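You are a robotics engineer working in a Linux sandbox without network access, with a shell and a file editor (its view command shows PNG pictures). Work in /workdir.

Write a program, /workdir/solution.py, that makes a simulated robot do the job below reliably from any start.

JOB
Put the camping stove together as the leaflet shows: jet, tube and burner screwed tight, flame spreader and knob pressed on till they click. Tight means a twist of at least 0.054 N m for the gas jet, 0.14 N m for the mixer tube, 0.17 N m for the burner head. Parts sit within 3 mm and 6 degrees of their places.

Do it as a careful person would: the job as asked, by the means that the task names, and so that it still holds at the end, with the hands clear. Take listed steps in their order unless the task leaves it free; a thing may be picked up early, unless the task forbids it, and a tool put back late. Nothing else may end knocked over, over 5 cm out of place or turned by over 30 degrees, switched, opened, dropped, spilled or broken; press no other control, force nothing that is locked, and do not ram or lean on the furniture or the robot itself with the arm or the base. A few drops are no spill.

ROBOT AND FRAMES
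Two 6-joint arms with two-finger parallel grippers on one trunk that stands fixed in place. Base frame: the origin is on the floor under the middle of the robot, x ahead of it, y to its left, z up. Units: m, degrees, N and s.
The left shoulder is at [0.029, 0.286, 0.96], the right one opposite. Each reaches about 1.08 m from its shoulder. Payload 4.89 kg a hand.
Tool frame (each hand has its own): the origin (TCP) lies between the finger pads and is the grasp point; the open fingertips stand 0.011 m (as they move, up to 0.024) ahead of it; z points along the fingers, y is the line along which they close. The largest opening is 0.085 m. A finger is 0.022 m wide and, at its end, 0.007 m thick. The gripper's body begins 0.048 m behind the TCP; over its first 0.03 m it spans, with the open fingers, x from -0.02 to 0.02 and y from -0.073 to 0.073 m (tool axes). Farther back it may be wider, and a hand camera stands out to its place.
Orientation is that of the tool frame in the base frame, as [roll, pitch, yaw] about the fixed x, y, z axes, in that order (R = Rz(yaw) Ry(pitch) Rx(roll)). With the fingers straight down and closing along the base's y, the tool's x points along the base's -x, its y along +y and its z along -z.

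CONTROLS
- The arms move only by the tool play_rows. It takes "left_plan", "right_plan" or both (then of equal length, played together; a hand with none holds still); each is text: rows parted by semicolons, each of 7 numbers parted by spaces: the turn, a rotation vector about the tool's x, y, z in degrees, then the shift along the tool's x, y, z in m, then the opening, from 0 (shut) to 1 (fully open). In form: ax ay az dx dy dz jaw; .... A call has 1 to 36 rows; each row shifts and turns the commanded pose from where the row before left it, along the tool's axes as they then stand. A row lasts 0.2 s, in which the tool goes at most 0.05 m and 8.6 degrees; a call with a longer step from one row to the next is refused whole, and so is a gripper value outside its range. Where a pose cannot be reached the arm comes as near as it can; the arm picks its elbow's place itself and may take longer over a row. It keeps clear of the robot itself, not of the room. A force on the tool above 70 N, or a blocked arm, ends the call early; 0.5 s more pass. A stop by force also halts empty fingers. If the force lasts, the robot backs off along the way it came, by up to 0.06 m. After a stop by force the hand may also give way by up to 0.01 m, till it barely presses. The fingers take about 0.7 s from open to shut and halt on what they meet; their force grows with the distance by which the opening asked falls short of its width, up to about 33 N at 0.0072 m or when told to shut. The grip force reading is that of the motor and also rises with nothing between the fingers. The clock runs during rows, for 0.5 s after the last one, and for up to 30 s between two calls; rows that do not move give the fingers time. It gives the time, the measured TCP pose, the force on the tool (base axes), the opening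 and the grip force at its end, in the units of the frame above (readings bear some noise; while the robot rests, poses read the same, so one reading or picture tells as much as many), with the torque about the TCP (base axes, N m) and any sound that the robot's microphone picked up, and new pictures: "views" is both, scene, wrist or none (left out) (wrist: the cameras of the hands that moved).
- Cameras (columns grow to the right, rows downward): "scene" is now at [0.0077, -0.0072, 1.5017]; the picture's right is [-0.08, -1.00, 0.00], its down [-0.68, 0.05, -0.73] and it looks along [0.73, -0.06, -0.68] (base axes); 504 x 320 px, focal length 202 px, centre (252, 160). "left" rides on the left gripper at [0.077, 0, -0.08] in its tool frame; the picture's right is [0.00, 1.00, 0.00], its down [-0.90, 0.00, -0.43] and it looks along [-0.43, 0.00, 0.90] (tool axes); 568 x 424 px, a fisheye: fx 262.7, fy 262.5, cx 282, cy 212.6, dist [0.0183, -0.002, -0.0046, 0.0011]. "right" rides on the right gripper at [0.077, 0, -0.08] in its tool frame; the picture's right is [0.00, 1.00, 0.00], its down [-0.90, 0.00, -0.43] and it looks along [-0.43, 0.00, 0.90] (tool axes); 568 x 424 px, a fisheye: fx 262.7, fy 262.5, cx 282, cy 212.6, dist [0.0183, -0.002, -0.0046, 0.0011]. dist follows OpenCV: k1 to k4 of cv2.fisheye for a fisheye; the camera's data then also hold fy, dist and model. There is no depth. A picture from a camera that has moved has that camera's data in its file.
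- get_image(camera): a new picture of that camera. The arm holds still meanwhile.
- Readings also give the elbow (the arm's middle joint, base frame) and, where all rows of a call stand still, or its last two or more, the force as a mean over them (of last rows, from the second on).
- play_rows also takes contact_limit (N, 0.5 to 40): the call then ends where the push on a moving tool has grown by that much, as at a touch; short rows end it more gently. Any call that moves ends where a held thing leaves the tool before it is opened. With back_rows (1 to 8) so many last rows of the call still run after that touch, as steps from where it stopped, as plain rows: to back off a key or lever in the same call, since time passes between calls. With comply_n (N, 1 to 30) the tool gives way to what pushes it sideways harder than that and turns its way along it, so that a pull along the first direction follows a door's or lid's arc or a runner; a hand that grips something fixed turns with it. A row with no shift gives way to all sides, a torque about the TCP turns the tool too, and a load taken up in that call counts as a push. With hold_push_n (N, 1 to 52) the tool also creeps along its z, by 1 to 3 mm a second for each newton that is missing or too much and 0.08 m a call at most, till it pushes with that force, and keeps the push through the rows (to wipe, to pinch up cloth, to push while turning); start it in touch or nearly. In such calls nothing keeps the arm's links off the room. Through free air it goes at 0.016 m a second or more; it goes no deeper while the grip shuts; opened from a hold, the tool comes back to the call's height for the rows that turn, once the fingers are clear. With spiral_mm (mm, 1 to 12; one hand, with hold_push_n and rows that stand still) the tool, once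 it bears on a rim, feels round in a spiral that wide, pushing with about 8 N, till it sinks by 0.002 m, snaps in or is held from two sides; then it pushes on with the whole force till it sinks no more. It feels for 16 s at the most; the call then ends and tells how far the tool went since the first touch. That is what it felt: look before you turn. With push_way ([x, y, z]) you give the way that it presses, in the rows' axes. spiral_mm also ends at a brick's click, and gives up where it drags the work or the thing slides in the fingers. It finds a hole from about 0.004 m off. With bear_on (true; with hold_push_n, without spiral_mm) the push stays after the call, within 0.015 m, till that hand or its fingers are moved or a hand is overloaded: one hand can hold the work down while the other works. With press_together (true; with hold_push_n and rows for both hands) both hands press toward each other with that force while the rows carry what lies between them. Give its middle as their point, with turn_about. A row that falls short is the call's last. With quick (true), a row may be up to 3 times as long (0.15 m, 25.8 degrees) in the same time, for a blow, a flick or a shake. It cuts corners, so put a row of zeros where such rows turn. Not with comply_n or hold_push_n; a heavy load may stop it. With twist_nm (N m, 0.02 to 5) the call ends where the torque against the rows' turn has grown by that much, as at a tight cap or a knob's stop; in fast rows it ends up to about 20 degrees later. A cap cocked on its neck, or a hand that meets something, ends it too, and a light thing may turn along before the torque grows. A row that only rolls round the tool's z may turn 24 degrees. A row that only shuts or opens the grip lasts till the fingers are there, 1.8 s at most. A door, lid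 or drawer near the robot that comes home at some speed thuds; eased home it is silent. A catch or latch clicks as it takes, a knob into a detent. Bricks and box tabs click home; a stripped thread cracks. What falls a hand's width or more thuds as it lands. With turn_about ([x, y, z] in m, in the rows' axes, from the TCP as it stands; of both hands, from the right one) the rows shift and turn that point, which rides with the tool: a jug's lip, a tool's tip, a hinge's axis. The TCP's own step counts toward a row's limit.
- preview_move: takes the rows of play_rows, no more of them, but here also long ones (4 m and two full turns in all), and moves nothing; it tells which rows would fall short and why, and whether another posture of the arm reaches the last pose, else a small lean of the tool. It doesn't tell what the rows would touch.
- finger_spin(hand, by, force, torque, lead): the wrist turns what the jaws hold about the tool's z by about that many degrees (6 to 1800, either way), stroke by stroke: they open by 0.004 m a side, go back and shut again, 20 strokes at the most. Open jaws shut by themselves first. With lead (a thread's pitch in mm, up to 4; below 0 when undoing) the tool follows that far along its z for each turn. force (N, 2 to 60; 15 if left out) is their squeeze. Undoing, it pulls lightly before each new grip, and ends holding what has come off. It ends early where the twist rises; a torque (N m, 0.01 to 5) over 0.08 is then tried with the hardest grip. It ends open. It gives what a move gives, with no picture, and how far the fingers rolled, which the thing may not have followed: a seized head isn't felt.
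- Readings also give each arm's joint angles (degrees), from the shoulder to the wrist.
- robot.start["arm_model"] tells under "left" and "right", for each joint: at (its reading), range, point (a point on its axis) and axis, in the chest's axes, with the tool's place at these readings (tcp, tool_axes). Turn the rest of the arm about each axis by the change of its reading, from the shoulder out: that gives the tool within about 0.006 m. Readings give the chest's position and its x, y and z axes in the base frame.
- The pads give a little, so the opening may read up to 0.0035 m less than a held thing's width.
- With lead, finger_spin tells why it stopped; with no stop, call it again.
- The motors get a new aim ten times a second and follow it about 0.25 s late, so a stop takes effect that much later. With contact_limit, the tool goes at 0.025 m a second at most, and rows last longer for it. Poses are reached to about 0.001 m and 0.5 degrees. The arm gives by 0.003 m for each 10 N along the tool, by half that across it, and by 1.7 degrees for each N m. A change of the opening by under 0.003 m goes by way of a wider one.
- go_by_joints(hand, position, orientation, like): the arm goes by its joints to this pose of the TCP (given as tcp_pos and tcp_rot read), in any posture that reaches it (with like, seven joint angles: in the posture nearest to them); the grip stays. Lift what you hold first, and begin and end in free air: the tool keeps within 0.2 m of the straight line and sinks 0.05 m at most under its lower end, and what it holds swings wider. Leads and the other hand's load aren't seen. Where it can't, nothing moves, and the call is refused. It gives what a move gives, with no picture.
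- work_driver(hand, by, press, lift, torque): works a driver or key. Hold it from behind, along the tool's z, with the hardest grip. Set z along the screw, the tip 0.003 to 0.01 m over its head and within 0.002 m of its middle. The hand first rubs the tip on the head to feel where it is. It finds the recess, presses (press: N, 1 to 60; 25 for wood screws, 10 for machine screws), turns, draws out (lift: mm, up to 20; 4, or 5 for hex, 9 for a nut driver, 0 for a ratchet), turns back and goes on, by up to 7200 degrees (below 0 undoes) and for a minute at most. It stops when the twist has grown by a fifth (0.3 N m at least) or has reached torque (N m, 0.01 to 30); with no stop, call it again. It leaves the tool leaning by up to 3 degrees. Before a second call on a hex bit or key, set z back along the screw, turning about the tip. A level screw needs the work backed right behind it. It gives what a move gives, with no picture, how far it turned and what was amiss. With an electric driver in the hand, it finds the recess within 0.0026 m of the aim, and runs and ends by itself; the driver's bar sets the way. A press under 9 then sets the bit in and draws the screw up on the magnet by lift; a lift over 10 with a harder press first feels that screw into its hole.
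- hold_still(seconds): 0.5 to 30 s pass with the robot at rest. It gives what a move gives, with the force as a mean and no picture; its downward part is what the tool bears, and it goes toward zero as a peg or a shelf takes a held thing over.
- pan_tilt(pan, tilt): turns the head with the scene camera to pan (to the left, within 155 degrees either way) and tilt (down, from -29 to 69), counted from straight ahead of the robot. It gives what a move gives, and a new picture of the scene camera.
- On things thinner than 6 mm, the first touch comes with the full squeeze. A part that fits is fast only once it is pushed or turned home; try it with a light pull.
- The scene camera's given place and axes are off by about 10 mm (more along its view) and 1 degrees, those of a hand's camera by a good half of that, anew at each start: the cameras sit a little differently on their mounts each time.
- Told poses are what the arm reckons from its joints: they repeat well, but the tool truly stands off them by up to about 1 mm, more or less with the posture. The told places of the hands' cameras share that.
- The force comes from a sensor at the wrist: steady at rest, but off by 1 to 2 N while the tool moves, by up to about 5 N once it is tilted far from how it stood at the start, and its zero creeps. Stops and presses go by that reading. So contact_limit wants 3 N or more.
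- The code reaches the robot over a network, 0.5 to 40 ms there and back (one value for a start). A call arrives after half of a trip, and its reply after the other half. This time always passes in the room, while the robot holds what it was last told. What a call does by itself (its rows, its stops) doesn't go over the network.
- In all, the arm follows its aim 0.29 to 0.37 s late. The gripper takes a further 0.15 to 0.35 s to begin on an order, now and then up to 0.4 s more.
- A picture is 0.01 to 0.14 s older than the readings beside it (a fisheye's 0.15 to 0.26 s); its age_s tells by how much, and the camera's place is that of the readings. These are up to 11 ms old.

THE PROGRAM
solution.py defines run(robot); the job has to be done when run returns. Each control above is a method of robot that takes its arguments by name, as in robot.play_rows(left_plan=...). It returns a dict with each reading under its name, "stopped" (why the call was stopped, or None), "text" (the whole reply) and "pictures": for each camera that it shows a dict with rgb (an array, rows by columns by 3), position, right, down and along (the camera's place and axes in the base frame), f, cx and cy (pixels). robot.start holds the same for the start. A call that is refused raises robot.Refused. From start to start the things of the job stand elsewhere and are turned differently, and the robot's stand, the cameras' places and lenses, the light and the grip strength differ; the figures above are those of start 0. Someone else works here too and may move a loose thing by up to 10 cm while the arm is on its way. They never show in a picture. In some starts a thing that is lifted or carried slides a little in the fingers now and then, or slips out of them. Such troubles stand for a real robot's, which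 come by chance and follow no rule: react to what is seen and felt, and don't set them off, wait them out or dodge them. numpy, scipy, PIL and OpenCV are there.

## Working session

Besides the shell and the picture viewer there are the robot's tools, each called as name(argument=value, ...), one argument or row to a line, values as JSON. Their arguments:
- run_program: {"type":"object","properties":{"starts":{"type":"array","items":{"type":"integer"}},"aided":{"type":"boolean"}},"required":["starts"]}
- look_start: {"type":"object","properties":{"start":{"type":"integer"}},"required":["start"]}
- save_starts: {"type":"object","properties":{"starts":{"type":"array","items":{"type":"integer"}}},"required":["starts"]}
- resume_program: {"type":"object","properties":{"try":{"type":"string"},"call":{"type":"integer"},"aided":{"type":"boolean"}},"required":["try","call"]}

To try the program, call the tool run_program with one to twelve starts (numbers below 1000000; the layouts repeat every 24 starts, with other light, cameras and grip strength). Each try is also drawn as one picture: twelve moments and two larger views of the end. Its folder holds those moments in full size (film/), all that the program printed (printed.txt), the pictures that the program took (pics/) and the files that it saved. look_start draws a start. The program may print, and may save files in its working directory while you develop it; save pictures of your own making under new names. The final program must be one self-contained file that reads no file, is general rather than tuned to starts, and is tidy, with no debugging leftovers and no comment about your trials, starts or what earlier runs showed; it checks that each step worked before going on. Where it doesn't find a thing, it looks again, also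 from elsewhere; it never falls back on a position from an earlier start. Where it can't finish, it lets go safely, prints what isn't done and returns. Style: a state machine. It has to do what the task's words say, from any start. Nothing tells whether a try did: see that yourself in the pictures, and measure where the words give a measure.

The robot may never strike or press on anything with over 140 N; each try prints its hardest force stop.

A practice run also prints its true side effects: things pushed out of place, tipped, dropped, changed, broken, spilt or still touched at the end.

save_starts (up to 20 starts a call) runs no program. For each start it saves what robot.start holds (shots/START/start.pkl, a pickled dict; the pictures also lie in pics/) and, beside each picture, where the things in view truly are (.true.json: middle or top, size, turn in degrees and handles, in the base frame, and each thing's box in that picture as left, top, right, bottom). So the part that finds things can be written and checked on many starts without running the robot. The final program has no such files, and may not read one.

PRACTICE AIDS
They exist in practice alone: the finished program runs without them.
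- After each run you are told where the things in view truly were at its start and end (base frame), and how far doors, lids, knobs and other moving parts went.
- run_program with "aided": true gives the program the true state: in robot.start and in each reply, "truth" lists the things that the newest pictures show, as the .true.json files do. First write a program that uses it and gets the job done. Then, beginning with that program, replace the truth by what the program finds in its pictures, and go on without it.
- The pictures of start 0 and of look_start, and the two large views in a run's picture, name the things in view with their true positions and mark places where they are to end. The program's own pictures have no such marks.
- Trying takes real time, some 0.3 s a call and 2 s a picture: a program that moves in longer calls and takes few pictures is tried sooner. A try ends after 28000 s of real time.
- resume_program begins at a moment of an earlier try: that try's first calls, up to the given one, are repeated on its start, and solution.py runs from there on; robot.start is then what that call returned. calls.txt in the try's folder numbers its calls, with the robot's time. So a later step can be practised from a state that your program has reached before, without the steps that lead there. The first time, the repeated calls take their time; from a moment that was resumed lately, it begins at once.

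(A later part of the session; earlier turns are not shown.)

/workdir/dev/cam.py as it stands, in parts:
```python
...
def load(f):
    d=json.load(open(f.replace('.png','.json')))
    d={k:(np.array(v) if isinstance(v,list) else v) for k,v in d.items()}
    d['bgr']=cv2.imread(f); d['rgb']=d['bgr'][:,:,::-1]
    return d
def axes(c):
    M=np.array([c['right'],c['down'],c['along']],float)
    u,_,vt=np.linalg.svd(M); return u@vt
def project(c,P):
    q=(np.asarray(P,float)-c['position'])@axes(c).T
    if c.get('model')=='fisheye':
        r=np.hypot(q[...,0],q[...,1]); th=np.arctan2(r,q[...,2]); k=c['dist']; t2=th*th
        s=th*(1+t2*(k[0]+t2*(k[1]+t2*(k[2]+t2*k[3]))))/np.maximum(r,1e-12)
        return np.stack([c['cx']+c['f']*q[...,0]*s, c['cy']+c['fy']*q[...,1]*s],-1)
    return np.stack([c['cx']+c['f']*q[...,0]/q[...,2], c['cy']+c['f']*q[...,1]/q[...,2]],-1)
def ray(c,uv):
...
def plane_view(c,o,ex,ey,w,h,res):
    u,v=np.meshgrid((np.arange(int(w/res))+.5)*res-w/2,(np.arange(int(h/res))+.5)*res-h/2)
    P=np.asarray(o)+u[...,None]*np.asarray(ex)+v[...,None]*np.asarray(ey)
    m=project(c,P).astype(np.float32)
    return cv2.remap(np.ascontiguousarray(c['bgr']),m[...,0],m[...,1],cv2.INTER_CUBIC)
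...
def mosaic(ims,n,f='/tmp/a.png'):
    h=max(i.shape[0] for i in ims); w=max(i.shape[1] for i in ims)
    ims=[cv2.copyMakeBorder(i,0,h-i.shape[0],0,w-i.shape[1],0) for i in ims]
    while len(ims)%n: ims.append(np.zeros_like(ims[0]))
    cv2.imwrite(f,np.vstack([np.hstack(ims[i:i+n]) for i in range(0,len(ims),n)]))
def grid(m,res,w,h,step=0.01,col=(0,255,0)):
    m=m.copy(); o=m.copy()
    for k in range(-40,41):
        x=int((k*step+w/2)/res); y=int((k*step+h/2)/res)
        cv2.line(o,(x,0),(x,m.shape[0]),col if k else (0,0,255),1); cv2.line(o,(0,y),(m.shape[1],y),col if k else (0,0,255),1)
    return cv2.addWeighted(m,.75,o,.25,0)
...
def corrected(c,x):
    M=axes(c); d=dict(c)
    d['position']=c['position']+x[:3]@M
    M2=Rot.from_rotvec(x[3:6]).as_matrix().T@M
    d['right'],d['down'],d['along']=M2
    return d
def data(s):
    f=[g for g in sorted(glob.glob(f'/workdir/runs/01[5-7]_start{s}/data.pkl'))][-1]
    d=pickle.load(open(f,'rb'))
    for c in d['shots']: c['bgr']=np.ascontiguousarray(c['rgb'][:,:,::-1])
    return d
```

View /tmp/a.png

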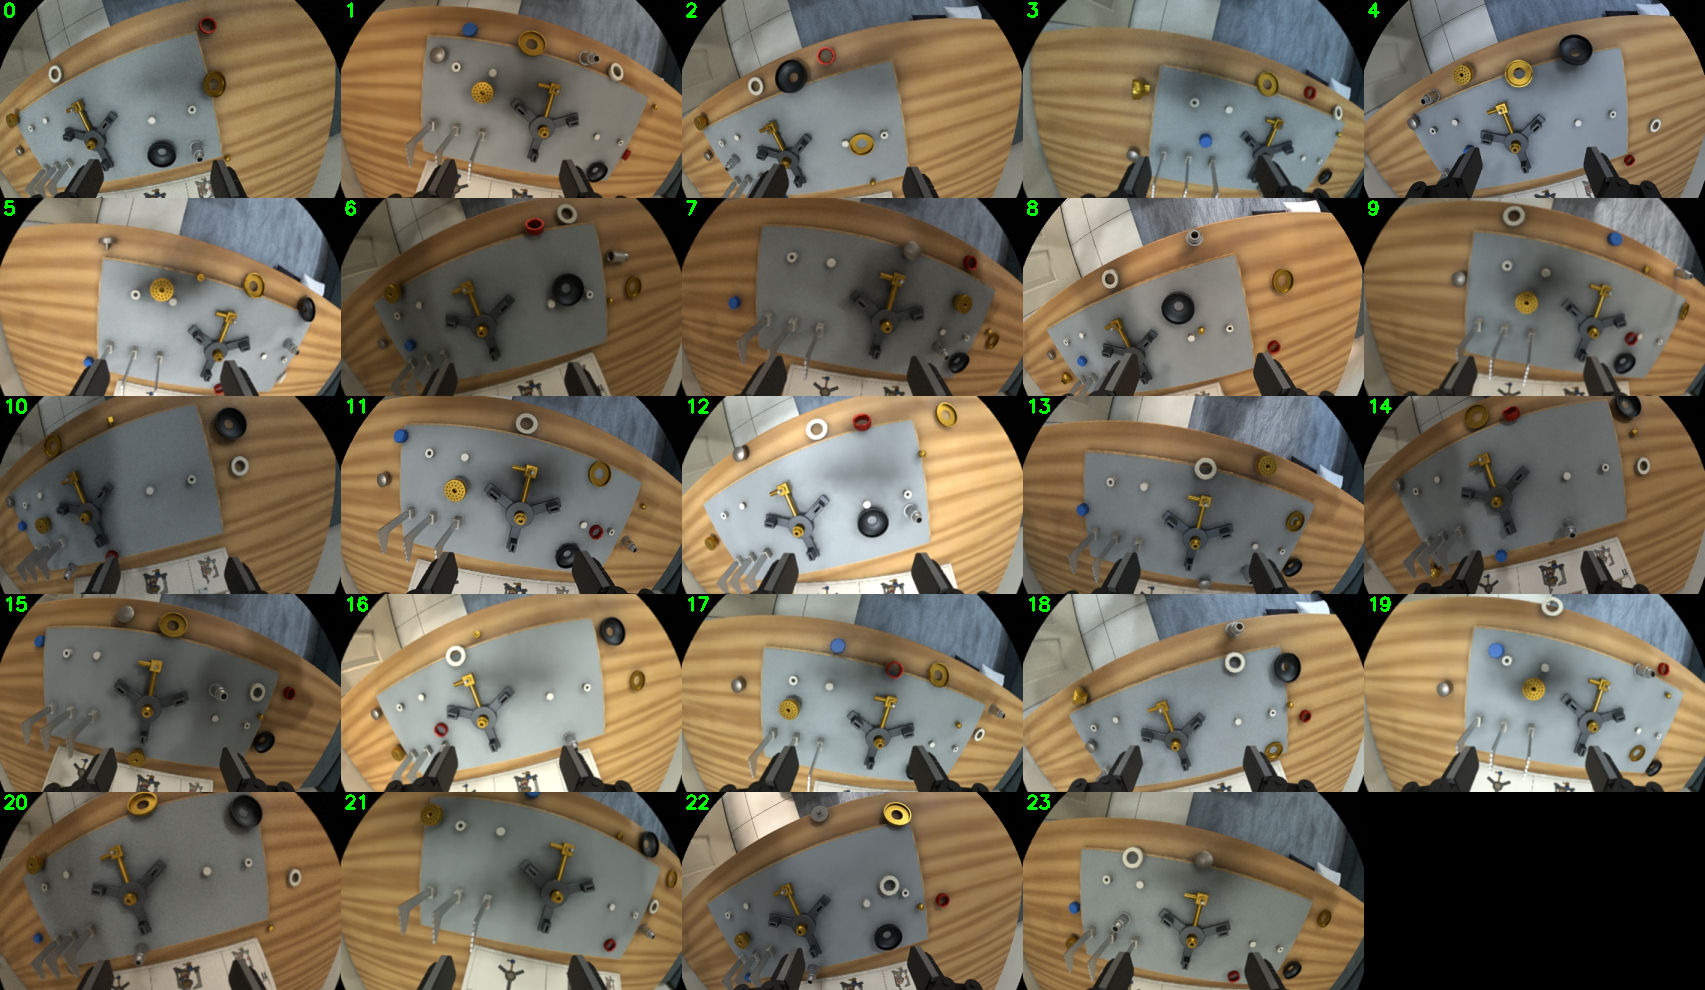

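```bash
cd /workdir/dev; cat ba0.py | head -60; python3 -c "
from cam import *
d=data(11)
S=[c for c in d['shots'] if c['tag'] in('stove base','supports')]
print([(c['hand'],c['tcp'][0]) for c in S])
mosaic([c['bgr'] for c in S],3)
"
```

```text
import sys; sys.path.insert(0,'dev')
from cam import *
from scipy.optimize import least_squares
d='runs/006_start0'
P={'base2':((90,180,2.6,0,0),dict(h=(488,121),s=(50,302),l1=(260,47),l0=(728,49),l2=(478,487))),
'base3':((170,110,2.85,832,0),dict(h=(1141,170),s=(1506,367),l0=(921,83),l2=(1371,84),l1=(1139,486))),
'base0':((150,90,2.4,0,627),dict(h=(313,823),s=(309,1190),l0=(316,669),l1=(87,949),l2=(541,953))),
'base1':((120,150,2.6,832,627),dict(h=(1243,824),l0=(1250,679),l1=(919,976),l2=(1570,980)))}
names=['h','s','l0','l1','l2']
cs={n:lp(f'{d}/{n}.pkl') for n in P}
def res(x):
    r=[]
    for n,((x0,y0,s,ox,oy),pts) in P.items():
        c=corrected(cs[n],x)
        for k,(u,v) in pts.items():
            uv=np.array([567-(x0+(u-ox+.5)/s-.5),423-(y0+(v-oy+.5)/s-.5)])
            i=names.index(k); r+=list(project(c,x[6+3*i:9+3*i])-uv)
    return np.r_[r,x[:3]/0.005*.5,x[3:6]/0.01*.5]
x0=np.r_[np.zeros(6),np.tile([.82,-.1,.78],5)]
s=least_squares(res,x0,x_scale=0.01)
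np.set_printoptions(precision=4,suppress=True)
print(s.x[:3],np.degrees(s.x[3:6])); print(s.x[6:].reshape(-1,3)); print(np.round(s.fun,1))
np.save('dev/he0.npy',s.x[:6])
for n,c in cs.items():
    p,R=c['tcp']['right']; print(R.T@(c['position']-p), (axes(c)@R).round(4).ravel())
[('right', array([ 0.869 , -0.2628,  0.8904])), ('right', array([ 0.869 , -0.2628,  0.8907])), ('right', array([ 0.869 , -0.2628,  0.8907])), ('right', array([ 0.824 , -0.1   ,  0.8402])), ('right', array([ 0.824 , -0.0999,  0.8404])), ('right', array([ 0.8239, -0.1   ,  0.8405]))]
```

View /tmp/a.png

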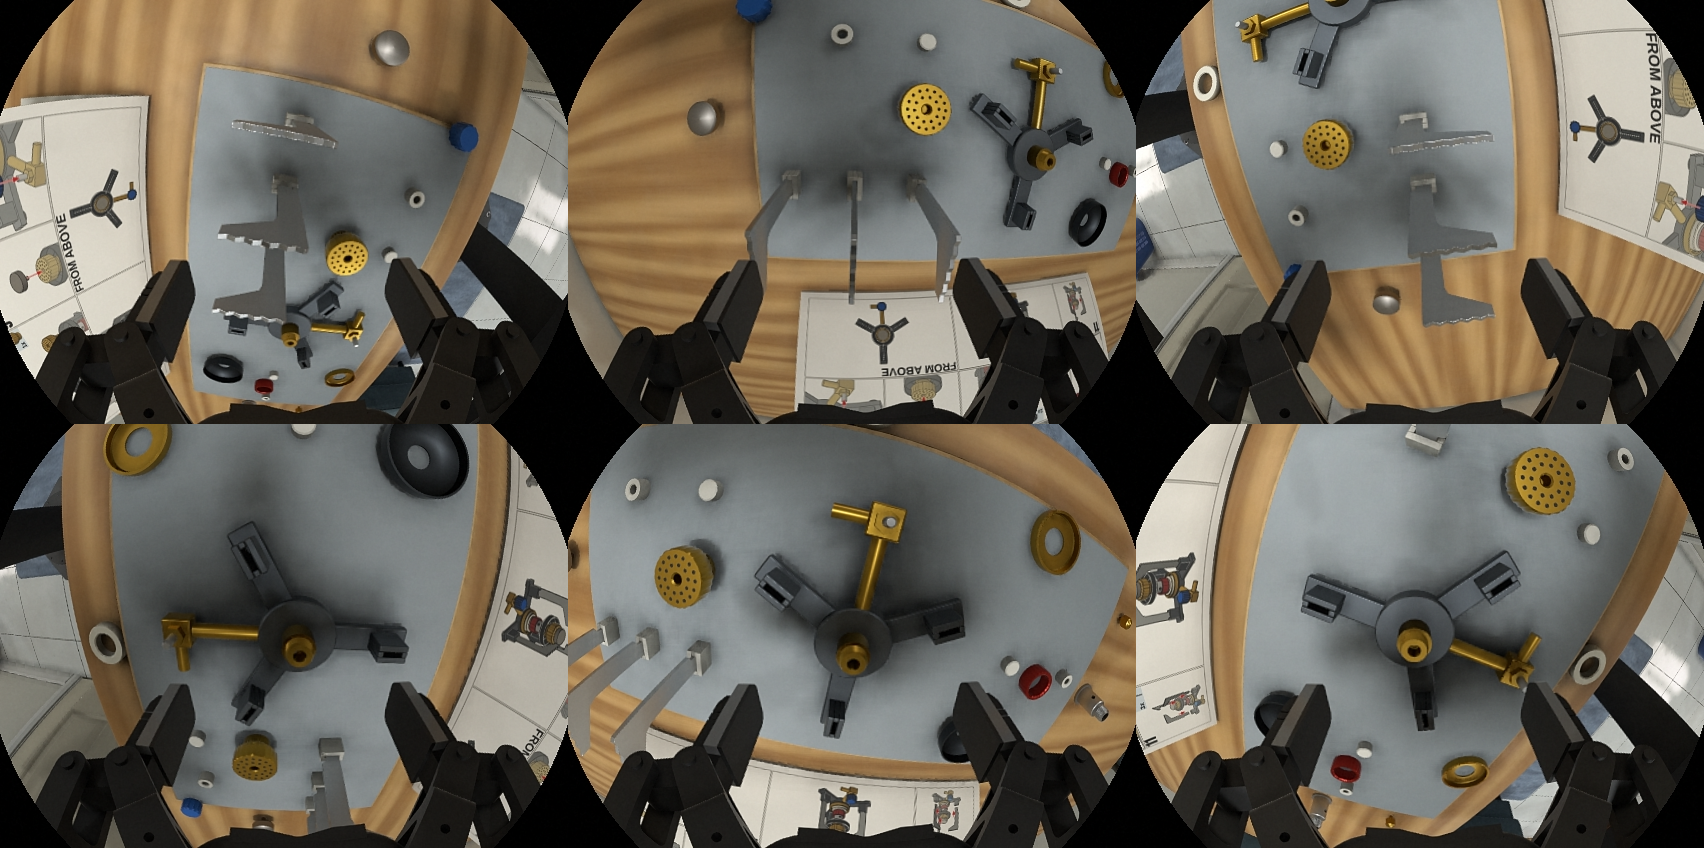

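```bash
cd /workdir/dev; cat > refcal.py <<'E'
import sys
from cam import *
from scipy.optimize import least_squares
from scipy.sparse import lil_matrix
import scipy.sparse.csgraph as cg, scipy.sparse as sp
def run(s):
    d=data(s); S=d['shots']
    sift=cv2.SIFT_create(1500,contrastThreshold=0.02,enable_precise_upscale=True)
    yy,xx=np.mgrid[:424,:568]
    mask=((np.hypot(xx-282,yy-212)<275)&~((yy>245)&((abs(xx-282)>60)|(yy>375)))).astype(np.uint8)
    F=[]
    for c in S:
        g=cv2.cvtColor(c['bgr'],cv2.COLOR_BGR2GRAY); g=np.clip(g*(120/np.median(g[50:250,100:450])),0,255).astype(np.uint8)
        k,de=sift.detectAndCompute(g,mask); keep=[i for i,p in enumerate(k) if p.size<7]
        uv=np.array([k[i].pt for i in keep]); F.append((uv,de[keep],ray(c,uv)))
    off=np.cumsum([0]+[len(f[0]) for f in F]); bf=cv2.BFMatcher()
    I,J=[],[]
    for i in range(len(S)):
        for j in range(i):
            b=S[i]['position']-S[j]['position']
            if np.linalg.norm(b)>0.3 or np.linalg.norm(b)<0.02: continue
            m=[(a.queryIdx,a.trainIdx) for a,e in bf.knnMatch(F[i][1],F[j][1],k=2) if a.distance<0.7*e.distance]
            if not m: continue
            a,e=np.array(m).T; d1,d2=F[i][2][a],F[j][2][e]
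            n=np.cross(d1,d2); nn=np.linalg.norm(n,axis=1); gap=np.abs(n@b)/nn
            t=-np.sum(np.cross(b,d2)*n,1)/nn**2
            ok=(gap<0.02+0.03*t)&(t>0.08)&(t<2)&(nn>0.05)
            I+=list(off[i]+a[ok]); J+=list(off[j]+e[ok])
    I,J=np.array(I),np.array(J)
    vid=np.concatenate([[i]*len(f[0]) for i,f in enumerate(F)]); UV=np.concatenate([f[0] for f in F]); D=np.concatenate([f[2] for f in F])
    M=np.array([axes(c) for c in S]); O=np.array([c['position'] for c in S]); H=np.array([c['hand']=='right' for c in S]).astype(int)
    Q=np.einsum('nij,nj->ni',M[vid],D)
    def world(x):
        x=x.reshape(2,6); Rr=Rot.from_rotvec(x[:,3:]).as_matrix()
        o=O+np.einsum('ni,nij->nj',x[H,:3],M); M2=np.einsum('nji,njk->nik',Rr[H],M)
        return o,M2
    def epi(x):
        o,M2=world(x); Dw=np.einsum('ni,nij->nj',Q,M2[vid]); b=o[vid[I]]-o[vid[J]]; b/=np.linalg.norm(b,axis=1)[:,None]
        n1=np.cross(b,Dw[I]); n2=np.cross(b,Dw[J])
        return 262*np.sum(n1*Dw[J],1)/np.sqrt((n1**2).sum(1)+(n2**2).sum(1))
    x=np.zeros(12)
    for f in (4,1.5,0.6): x=least_squares(epi,x,loss='cauchy',f_scale=f,x_scale=0.01).x
    ok=np.abs(epi(x))<1.2
    n,lab=cg.connected_components(sp.coo_matrix((np.ones(ok.sum()),(I[ok],J[ok])),shape=(len(D),)*2),directed=False)
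    cnt=np.bincount(lab); use=np.where(cnt[lab]>=3)[0]; _,L=np.unique(lab[use],return_inverse=True); v=vid[use]; w=np.ones(len(use))
    def tri(x,w):
        o,M2=world(x); Dw=np.einsum('ni,nij->nj',Q[use],M2[v]); Pm=np.eye(3)-Dw[:,:,None]*Dw[:,None]
        ww=w
        for _ in range(2):
            A=np.zeros((L.max()+1,3,3)); B=np.zeros((L.max()+1,3)); np.add.at(A,L,Pm*ww[:,None,None]); np.add.at(B,L,np.einsum('nij,nj->ni',Pm,o[v])*ww[:,None])
            X=np.linalg.solve(A+1e-9*np.eye(3),B[...,None])[...,0]; e=X[L]-o[v]; r=np.linalg.norm(e,axis=1); ww=w/r**2
        return 262*np.einsum('nij,nj->ni',Pm,e)/r[:,None],X
    for f in (2,1,0.7,0.5,0.5):
        x=least_squares(lambda x:(tri(x,w)[0]*np.sqrt(w)[:,None]).ravel(),x,x_scale=0.01,max_nfev=4).x
        e,X=tri(x,w); e=np.linalg.norm(e,axis=1); w=1/(1+(e/f)**2)**2+1e-6
    print(s,len(use),'med',round(np.median(e),2),np.round(x.reshape(2,6)*[1000,1000,1000,57.3,57.3,57.3],2).tolist(),flush=True)
    np.save(f'ref/he{s}.npy',x.reshape(2,6))
for s in sys.argv[1:]: run(int(s))
E
mkdir -p ref; export OMP_NUM_THREADS=1 OPENBLAS_NUM_THREADS=1; time (python3 refcal.py $(seq 0 11) & python3 refcal.py $(seq 12 23); wait)
```

```text
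12 1850 med 0.27 [[-3.79, 3.72, 2.51, -0.36, 0.43, -0.15], [-2.12, 0.84, -7.79, -0.51, -0.11, 0.39]]
0 1534 med 0.25 [[11.53, -2.19, 2.96, 0.06, -0.21, 0.36], [-3.88, -4.62, 4.62, -0.02, 0.21, -0.05]]
1 2508 med 0.27 [[7.04, -0.48, 21.27, 0.22, 0.17, -0.31], [2.01, -2.61, -5.27, 0.41, -0.13, -0.17]]
13 3531 med 0.22 [[-4.53, 1.15, -0.55, -0.18, 0.32, 0.33], [-1.12, 0.84, 2.33, -0.29, -0.36, -0.12]]
2 2442 med 0.28 [[4.37, -2.95, 8.08, -0.06, -0.15, -0.86], [-6.29, -1.02, -10.27, -0.19, 0.26, 0.36]]
14 2505 med 0.28 [[1.34, 1.6, -20.9, 0.11, -0.09, -0.31], [1.68, 5.78, -7.28, 0.16, -0.48, 0.28]]
3 2263 med 0.27 [[-1.36, -2.0, -14.87, 0.42, 0.49, -0.08], [-8.92, 1.05, -3.97, 0.36, -0.09, 0.17]]
15 3115 med 0.23 [[-3.44, -5.58, 0.96, 0.43, -0.07, -0.07], [-0.02, 2.63, -5.46, 0.13, 0.55, 0.25]]
4 1956 med 0.26 [[0.79, 5.94, -9.22, -0.94, -0.08, 0.33], [7.68, 3.26, 5.86, -0.51, -0.16, 0.18]]
16 1845 med 0.26 [[2.26, 2.54, -8.81, -0.64, -0.14, 0.27], [-4.59, -1.18, 8.26, 0.11, 0.42, -0.29]]
5 2219 med 0.28 [[-2.86, -2.59, 4.37, 0.21, 0.93, -0.12], [3.01, -2.91, 5.95, -0.05, 0.19, -0.33]]
17 1703 med 0.3 [[0.17, 3.6, 10.49, 0.23, 0.16, -0.33], [-1.41, 2.96, 4.79, -0.79, -0.08, 0.05]]
18 2212 med 0.26 [[1.14, 4.68, -10.35, 0.38, -0.53, -0.14], [3.11, -1.58, -1.34, 0.34, -0.12, -0.37]]
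6 3889 med 0.26 [[-0.05, 2.82, -15.27, -0.25, -0.05, 0.29], [-2.31, 12.35, -14.82, -0.21, -0.22, -0.56]]
19 2478 med 0.26 [[-7.3, -0.92, -2.86, -0.13, -0.04, 0.19], [2.31, 4.11, 0.23, 0.27, -0.35, 0.3]]
7 2415 med 0.29 [[-8.21, 0.08, -0.57, 0.08, -0.17, -0.4], [4.38, 2.25, 15.64, -0.05, -0.28, 0.23]]
20 2143 med 0.28 [[-1.49, -3.42, 8.36, 0.34, 0.13, -0.28], [4.68, -3.01, 6.93, 0.08, 0.44, -0.68]]
8 4157 med 0.19 [[-1.89, 5.53, 2.57, -0.01, -0.41, 0.34], [3.02, 2.84, -4.83, 0.0, 0.28, 0.2]]
21 3423 med 0.2 [[-1.9, -5.47, -0.32, 0.36, 0.18, -1.03], [-0.94, -8.23, 18.54, -0.12, 0.08, 0.05]]
9 5599 med 0.22 [[-2.43, 5.46, -9.21, -0.34, -0.09, 0.23], [5.26, 4.49, -11.24, -0.21, -1.08, -0.07]]
22 4086 med 0.21 [[-4.37, 3.23, -9.46, 0.28, 0.31, 0.66], [4.41, 1.78, -1.08, -0.3, 0.48, 0.36]]
10 3662 med 0.29 [[-3.67, -2.27, -7.18, -0.42, 0.51, -0.44], [8.51, -1.13, -7.63, -0.43, -0.25, -0.47]]
23 2392 med 0.29 [[4.56, -6.11, -8.42, -0.6, 0.5, -0.46], [1.48, -0.28, 5.65, 0.36, 0.54, -0.11]]
11 1506 med 0.24 [[-3.33, 3.27, 2.77, 0.46, -0.51, -0.13], [-2.92, 3.39, 9.27, 0.37, -0.15, 0.3]]
real	2m10.488s
user	3m59.095s
sys	0m12.022s
```

```bash
cd /workdir/dev; cat >> cam.py <<'E'
def cdata(s):
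    d=data(s); x=np.load(f'/workdir/dev/ref/he{s}.npy')
    d['shots']=[corrected(c,x[int(c['hand']=='right')]) for c in d['shots']]
    return d
E
python3 -c "
from cam import *
ims=[]; acc=[]
for s in range(24):
    d=cdata(s)
    for h in ('left','right'):
        V=[]
        for c in d['shots']:
            if c['hand']==h and c['tag']=='survey':
                p,R=c['tcp']; V.append(plane_view(c,p+0.011*R[:,0]-0.02*R[:,2],R[:,1],-R[:,2],0.16,0.08,0.0001).astype(float))
        m=np.median(V,0); m=np.clip((m/np.percentile(m,90))**.5*255,0,255); acc.append(m)
        if len(ims)<12: ims.append(grid(m.astype(np.uint8),0.0001,.16,.08)[30:330,1130:1430])
top=np.hstack(ims[:5]); mid=np.hstack(ims[5:10])
a=grid(np.mean(acc,0).astype(np.uint8),0.0001,.16,.08)
mosaic([np.vstack([top,mid]),a],1)
"; python3 -c "
import cv2
m=cv2.imread('/tmp/a.png'); import numpy as np; cv2.imwrite('/tmp/a.png',np.vstack([m[:600],m[800:]]))"
```

```text
(no output)
```

View /tmp/a.png

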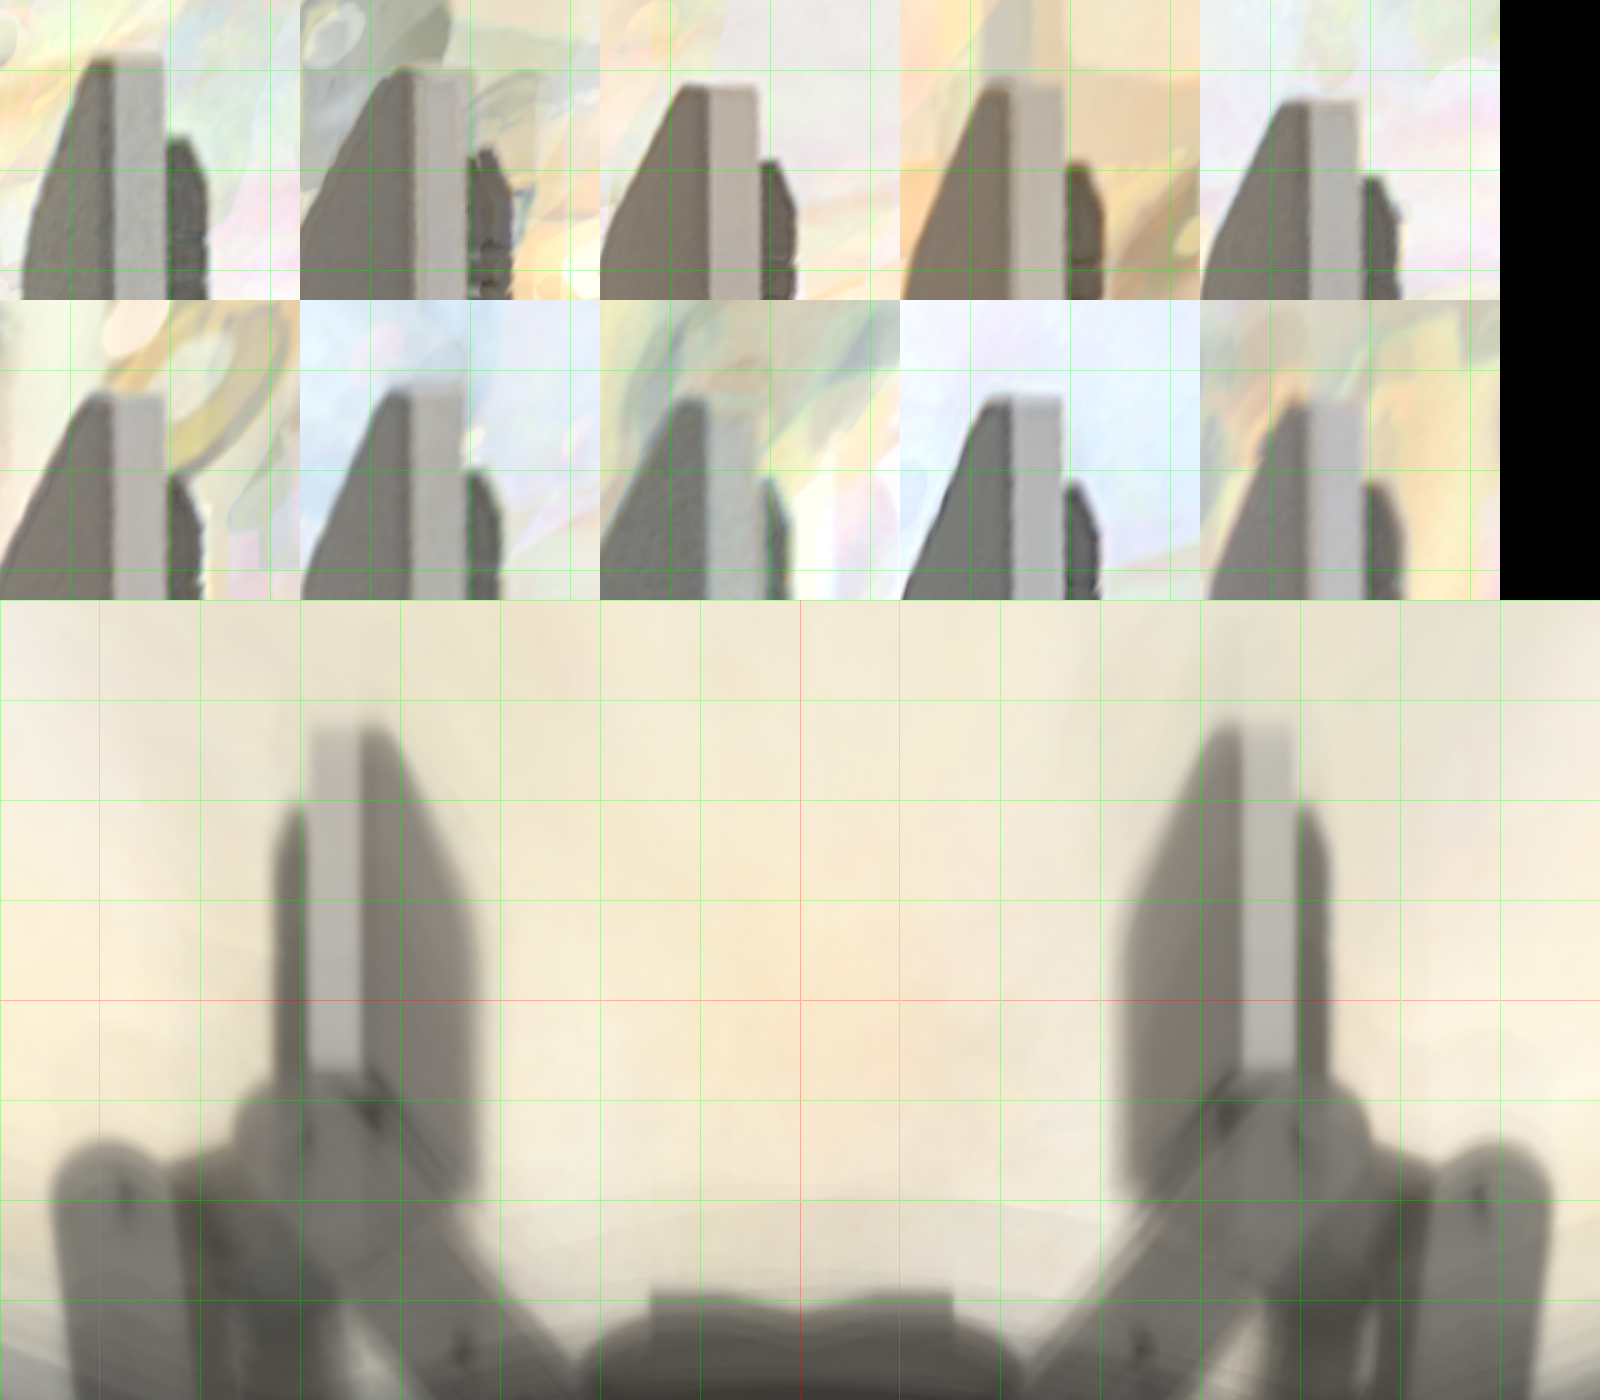

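```bash
cd /workdir/dev; cat > zfix.py <<'E'
from cam import *
for s in range(24):
    d=cdata(s); x=np.load(f'ref/he{s}.npy')
    for k,h in enumerate(('left','right')):
        pr=[]
        for c in d['shots']:
            if c['hand']==h:
                p,R=c['tcp']
                for sg in(1,-1):
                    m=plane_view(c,p+0.011*R[:,0]+0.010*R[:,2]+sg*0.0465*R[:,1],R[:,1],R[:,2],0.003,0.016,0.0001).astype(float).mean(1)
                    g=np.linalg.norm(m[6:]-m[:-6],axis=1); pr.append(g/(g.max()+5))
                M=axes(c)@R
        g=np.mean(pr,0); z=0.002+(np.argmax(g)+3.5)*0.0001
        x[k,:3]+=M[:,2]*(0.011-z); print(s,h,round(z*1000,1),end='; ')
    np.save(f'ref/he{s}.npy',x)
E
python3 zfix.py; python3 -c "
from cam import *
ims=[]
for z,w in ((0.757,.19),(0.767,.19),(0.782,.19)):
    acc=[]
    for s in (0,4,8,11,13,19,21,22,9,15):
        d=cdata(s); b=np.array(d['truth']['stove base']['centre'])+[0.006,0,0]
        for c in d['shots']:
            if c['tag']=='stove base':
                m=plane_view(c,[b[0],b[1],z],(1,0,0),(0,-1,0),w,.16,0.00025).astype(float); acc.append(m/np.median(m,(0,1)))
    ims.append(grid(np.clip(np.median(acc,0)**.7*170,0,255).astype(np.uint8),0.00025,w,.16))
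mosaic(ims,2)
"
```

```text
0 left 11.0; 0 right 10.0; 1 left 8.6; 1 right 8.4; 2 left 7.0; 2 right 7.6; 3 left 8.6; 3 right 7.6; 4 left 7.2; 4 right 6.8; 5 left 8.8; 5 right 8.4; 6 left 9.5; 6 right 3.4; 7 left 8.4; 7 right 7.2; 8 left 3.4; 8 right 3.8; 9 left 2.4; 9 right 3.6; 10 left 5.2; 10 right 5.8; 11 left 6.8; 11 right 7.4; 12 left 3.6; 12 right 5.6; 13 left 7.2; 13 right 6.6; 14 left 5.8; 14 right 8.0; 15 left 6.0; 15 right 6.4; 16 left 7.8; 16 right 6.8; 17 left 7.2; 17 right 8.2; 18 left 7.8; 18 right 6.8; 19 left 7.8; 19 right 7.4; 20 left 6.8; 20 right 7.2; 21 left 17.6; 21 right 17.6; 22 left 5.1; 22 right 6.4; 23 left 7.8; 23 right 7.4; 
```

View /tmp/a.png

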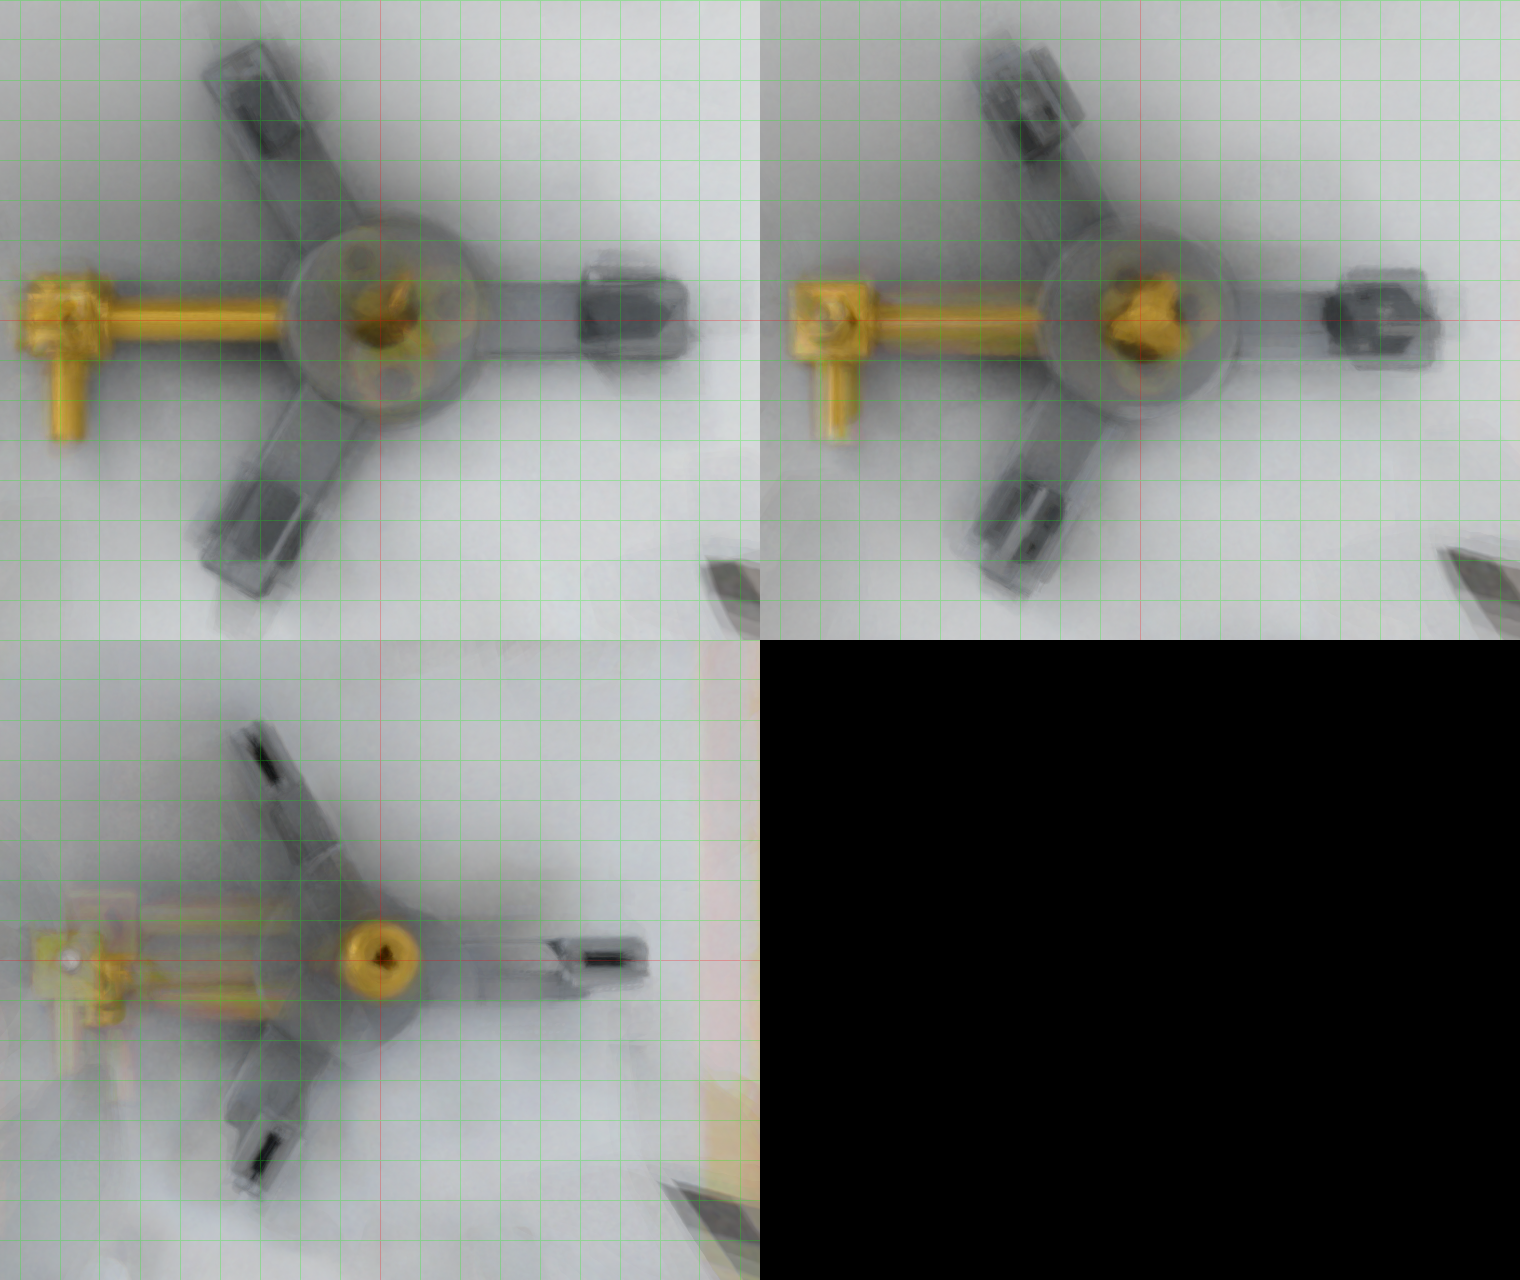

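```bash
cd /workdir/dev; python3 -c "
from cam import *
for s in range(0,24,3):
    d=data(s)
    for h in ('left','right'):
        S=[c for c in d['shots'] if c['hand']==h]; c=S[0]
        print(s,h,c['f'],c['fy'],c['cx'],c['cy'],c['dist'],np.mean([c['tcp'][1].T@(c['position']-c['tcp'][0]) for c in S],0).round(5),np.mean([axes(c)@c['tcp'][1] for c in S],0)[2].round(4))
"
```

```text
0 left 262.7 262.5 282.0 212.6 [ 0.0183 -0.002  -0.0046  0.0011] [ 7.695e-02 -2.000e-05 -7.919e-02] [-4.305e-01  2.000e-04  9.026e-01]
0 right 262.7 262.5 282.0 212.6 [ 0.0183 -0.002  -0.0046  0.0011] [ 7.687e-02 -3.000e-05 -8.091e-02] [-4.306e-01  3.000e-04  9.026e-01]
3 left 262.7 262.5 282.0 212.6 [ 0.0183 -0.002  -0.0046  0.0011] [ 7.673e-02 -1.000e-05 -7.850e-02] [-4.303e-01 -2.000e-04  9.027e-01]
3 right 262.7 262.5 282.0 212.6 [ 0.0183 -0.002  -0.0046  0.0011] [ 0.07699 -0.00011 -0.0812 ] [-4.304e-01 -2.000e-04  9.026e-01]
6 left 262.7 262.5 282.0 212.6 [ 0.0183 -0.002  -0.0046  0.0011] [ 7.692e-02  1.000e-05 -7.870e-02] [-4.305e-01  4.000e-04  9.026e-01]
6 right 262.7 262.5 282.0 212.6 [ 0.0183 -0.002  -0.0046  0.0011] [ 7.706e-02 -7.000e-05 -8.131e-02] [-4.308e-01  1.000e-04  9.024e-01]
9 left 262.7 262.5 282.0 212.6 [ 0.0183 -0.002  -0.0046  0.0011] [ 7.689e-02  4.000e-05 -7.860e-02] [-4.304e-01 -7.000e-04  9.026e-01]
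9 right 262.7 262.5 282.0 212.6 [ 0.0183 -0.002  -0.0046  0.0011] [ 7.685e-02  6.000e-05 -8.141e-02] [-4.305e-01 -8.000e-04  9.026e-01]
12 left 262.7 262.5 282.0 212.6 [ 0.0183 -0.002  -0.0046  0.0011] [ 7.696e-02 -1.000e-05 -7.875e-02] [-4.303e-01  1.000e-04  9.027e-01]
12 right 262.7 262.5 282.0 212.6 [ 0.0183 -0.002  -0.0046  0.0011] [ 0.07702  0.0001  -0.08149] [-4.302e-01  2.000e-04  9.027e-01]
15 left 262.7 262.5 282.0 212.6 [ 0.0183 -0.002  -0.0046  0.0011] [ 7.691e-02  3.000e-05 -7.897e-02] [-0.4303 -0.      0.9027]
15 right 262.7 262.5 282.0 212.6 [ 0.0183 -0.002  -0.0046  0.0011] [ 0.07688 -0.00012 -0.08109] [-4.304e-01  2.000e-04  9.026e-01]
18 left 262.7 262.5 282.0 212.6 [ 0.0183 -0.002  -0.0046  0.0011] [ 7.696e-02 -1.000e-05 -7.859e-02] [-4.305e-01 -3.000e-04  9.026e-01]
18 right 262.7 262.5 282.0 212.6 [ 0.0183 -0.002  -0.0046  0.0011] [ 7.705e-02 -5.000e-05 -8.160e-02] [-0.4302  0.      0.9027]
21 left 262.7 262.5 282.0 212.6 [ 0.0183 -0.002  -0.0046  0.0011] [ 7.695e-02  3.000e-05 -7.910e-02] [-4.305e-01 -4.000e-04  9.026e-01]
21 right 262.7 262.5 282.0 212.6 [ 0.0183 -0.002  -0.0046  0.0011] [ 0.07696 -0.00019 -0.08098] [-4.302e-01  1.000e-04  9.027e-01]
```

```bash
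cd /workdir/dev; python3 -c "
from cam import *
np.set_printoptions(precision=2,suppress=True,linewidth=200)
for s in (0,12):
    d=data(s)
    for h in ('left','right'):
        S=[c for c in d['shots'] if c['hand']==h]
        for c in S[:1]+S[1::3][:6]:
            p,R=c['tcp']; e=c['position']-(p+R@[0.077,0,-0.08])
            print(s,h,c['tag'][:6],p*1000,R[:,2],'world',e*1000,'tool',R.T@e*1000)
"
```

```text
0 left start [ 599.6  156.9 1044.8] [ 0. -0. -1.] world [ 0.14 -0.44 -0.77] tool [-0.14 -0.44  0.77]
0 left survey [800.4 240.  945.7] [-0. -0. -1.] world [-0.24  0.07 -0.8 ] tool [-0.17  0.19  0.8 ]
0 left survey [800.1  59.7 945.6] [ 0.  0. -1.] world [ 0.06  0.09 -0.83] tool [ 0.1  -0.02  0.83]
0 left wind g [890.9  29.3 830.4] [ 0.13 -0.06 -0.99] world [ 0.14 -0.12 -0.67] tool [-0.05  0.08  0.69]
0 left mixer  [899.   99.4 844. ] [ 0.13 -0.04 -0.99] world [-0.26  0.22 -0.94] tool [-0.25  0.39  0.89]
0 left primin [793.1 156.2 833.8] [ 0.  0. -1.] world [-0.12 -0.1  -1.03] tool [-0.14 -0.07  1.03]
0 left gas je [943.  163.3 826.3] [ 0.25 -0.07 -0.97] world [ 0.06  0.12 -0.78] tool [-0.18  0.12  0.76]
0 right start [ 551.7 -300.3 1048.9] [ 0.  0. -1.] world [ 0.6 -0.2  0.9] tool [-0.6 -0.2 -0.9]
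0 right survey [ 800.4 -300.2  945.2] [-0. -0. -1.] world [ 0.73 -0.18  0.87] tool [ 0.51 -0.55 -0.87]
0 right survey [ 799.9 -120.7  945.2] [-0.  0. -1.] world [ 0.73 -0.02  1.07] tool [ 0.2   0.7  -1.07]
0 right flame  [ 794.  -411.6  831.6] [-0. -0. -1.] world [ 0.25 -0.18  0.97] tool [ 0.19 -0.24 -0.97]
0 right valve  [ 905.5 -362.8  889. ] [ 0.26  0.02 -0.97] world [ 0.41 -0.29  1.03] tool [-0.1   0.71 -0.89]
0 right burner [ 704.  -328.6  836.4] [-0. -0. -1.] world [ 0.46 -0.38  0.73] tool [ 0.45 -0.39 -0.73]
0 right suppor [ 869.7 -263.4  890.5] [-0.  0. -1.] world [ 0.35 -0.08  1.03] tool [-0.02  0.35 -1.03]
12 left start [ 534.2  168.5 1024.3] [-0.  0. -1.] world [ 0.06 -0.1  -1.03] tool [-0.06 -0.1   1.03]
12 left survey [799.8 240.3 945. ] [-0.  0. -1.] world [-0.19  0.06 -1.23] tool [-0.13  0.14  1.23]
12 left survey [799.8  60.2 945.4] [-0. -0. -1.] world [-0.04 -0.09 -1.3 ] tool [-0.09  0.04  1.3 ]
12 left wick r [675.4  35.8 826.7] [-0.  0. -1.] world [-0.07  0.05 -1.33] tool [-0.   -0.08  1.33]
12 left wind g [860.1  82.1 829.8] [-0.   -0.01 -1.  ] world [-0.46  0.09 -1.2 ] tool [-0.07  0.46  1.2 ]
12 left air co [686.9 110.5 833.4] [-0. -0. -1.] world [-0.22 -0.13 -1.13] tool [-0.22 -0.14  1.13]
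12 left mixer  [860.9 158.3 842.8] [-0. -0. -1.] world [-0.38 -0.19 -1.27] tool [0.18 0.38 1.27]
12 right start [ 598.8 -232.7 1040.1] [ 0.  0. -1.] world [-0.3  0.4  1.2] tool [ 0.3  0.4 -1.2]
12 right survey [ 799.8 -300.1  945.3] [-0. -0. -1.] world [-0.6   0.77  1.4 ] tool [-0.97  0.17 -1.4 ]
12 right survey [ 799.6 -120.   945.2] [-0.  0. -1.] world [-0.49  0.5   1.33] tool [ 0.33 -0.62 -1.33]
12 right burner [ 799.1 -338.5  885.3] [ 0.  0. -1.] world [-0.58  0.88  1.4 ] tool [-0.94  0.47 -1.4 ]
12 right suppor [ 869.5 -213.3  890.6] [ 0. -0. -1.] world [-0.59  0.57  1.37] tool [ 0.51 -0.64 -1.37]
12 right valve  [ 914.7 -201.7  885. ] [ 0.25  0.06 -0.97] world [-0.81  0.74  1.72] tool [-0.92  0.12 -1.82]
12 right flame  [ 653.3 -118.2  830.3] [-0. -0. -1.] world [-0.62  0.53  1.8 ] tool [ 0.61 -0.55 -1.8 ]
```

```bash
cd /workdir/dev
python3 -c "
from cam import *
ims=[]
D=[cdata(s) for s in (0,4,11,13,19,22,15,1,2,3,5,16,17)]
for z in (0.751,0.760,0.769):
    acc=[]
    for d in D:
        b=np.array(d['truth']['stove base']['centre'])+[0.001,0,0]
        for c in d['shots']:
            if c['tag']=='survey':
                m=plane_view(c,[b[0],b[1],z],(0,-1,0),(-1,0,0),.54,.29,0.0005).astype(np.float32)
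                u,v=np.meshgrid(np.arange(1080)*.0005-.27,np.arange(580)*.0005-.145); P=np.stack([b[0]-v,b[1]-u,z+0*u],-1); uv=project(c,P)
                m/=np.median(c['bgr'][50:250,150:400]); m[(uv[...,1]>250)|(uv[...,1]<3)|(np.hypot(*(uv-[282,212]).transpose(2,0,1))>240)]=np.nan; acc.append(m.astype(np.float16))
    m=np.nanmean(np.array(acc[:150]),0,dtype=np.float32)
    ims.append(grid(np.clip(m*130,0,255).astype(np.uint8),0.0005,.54,.29))
mosaic(ims,2)
" 2>&1 | tail -3
```

```text
(no output)
```

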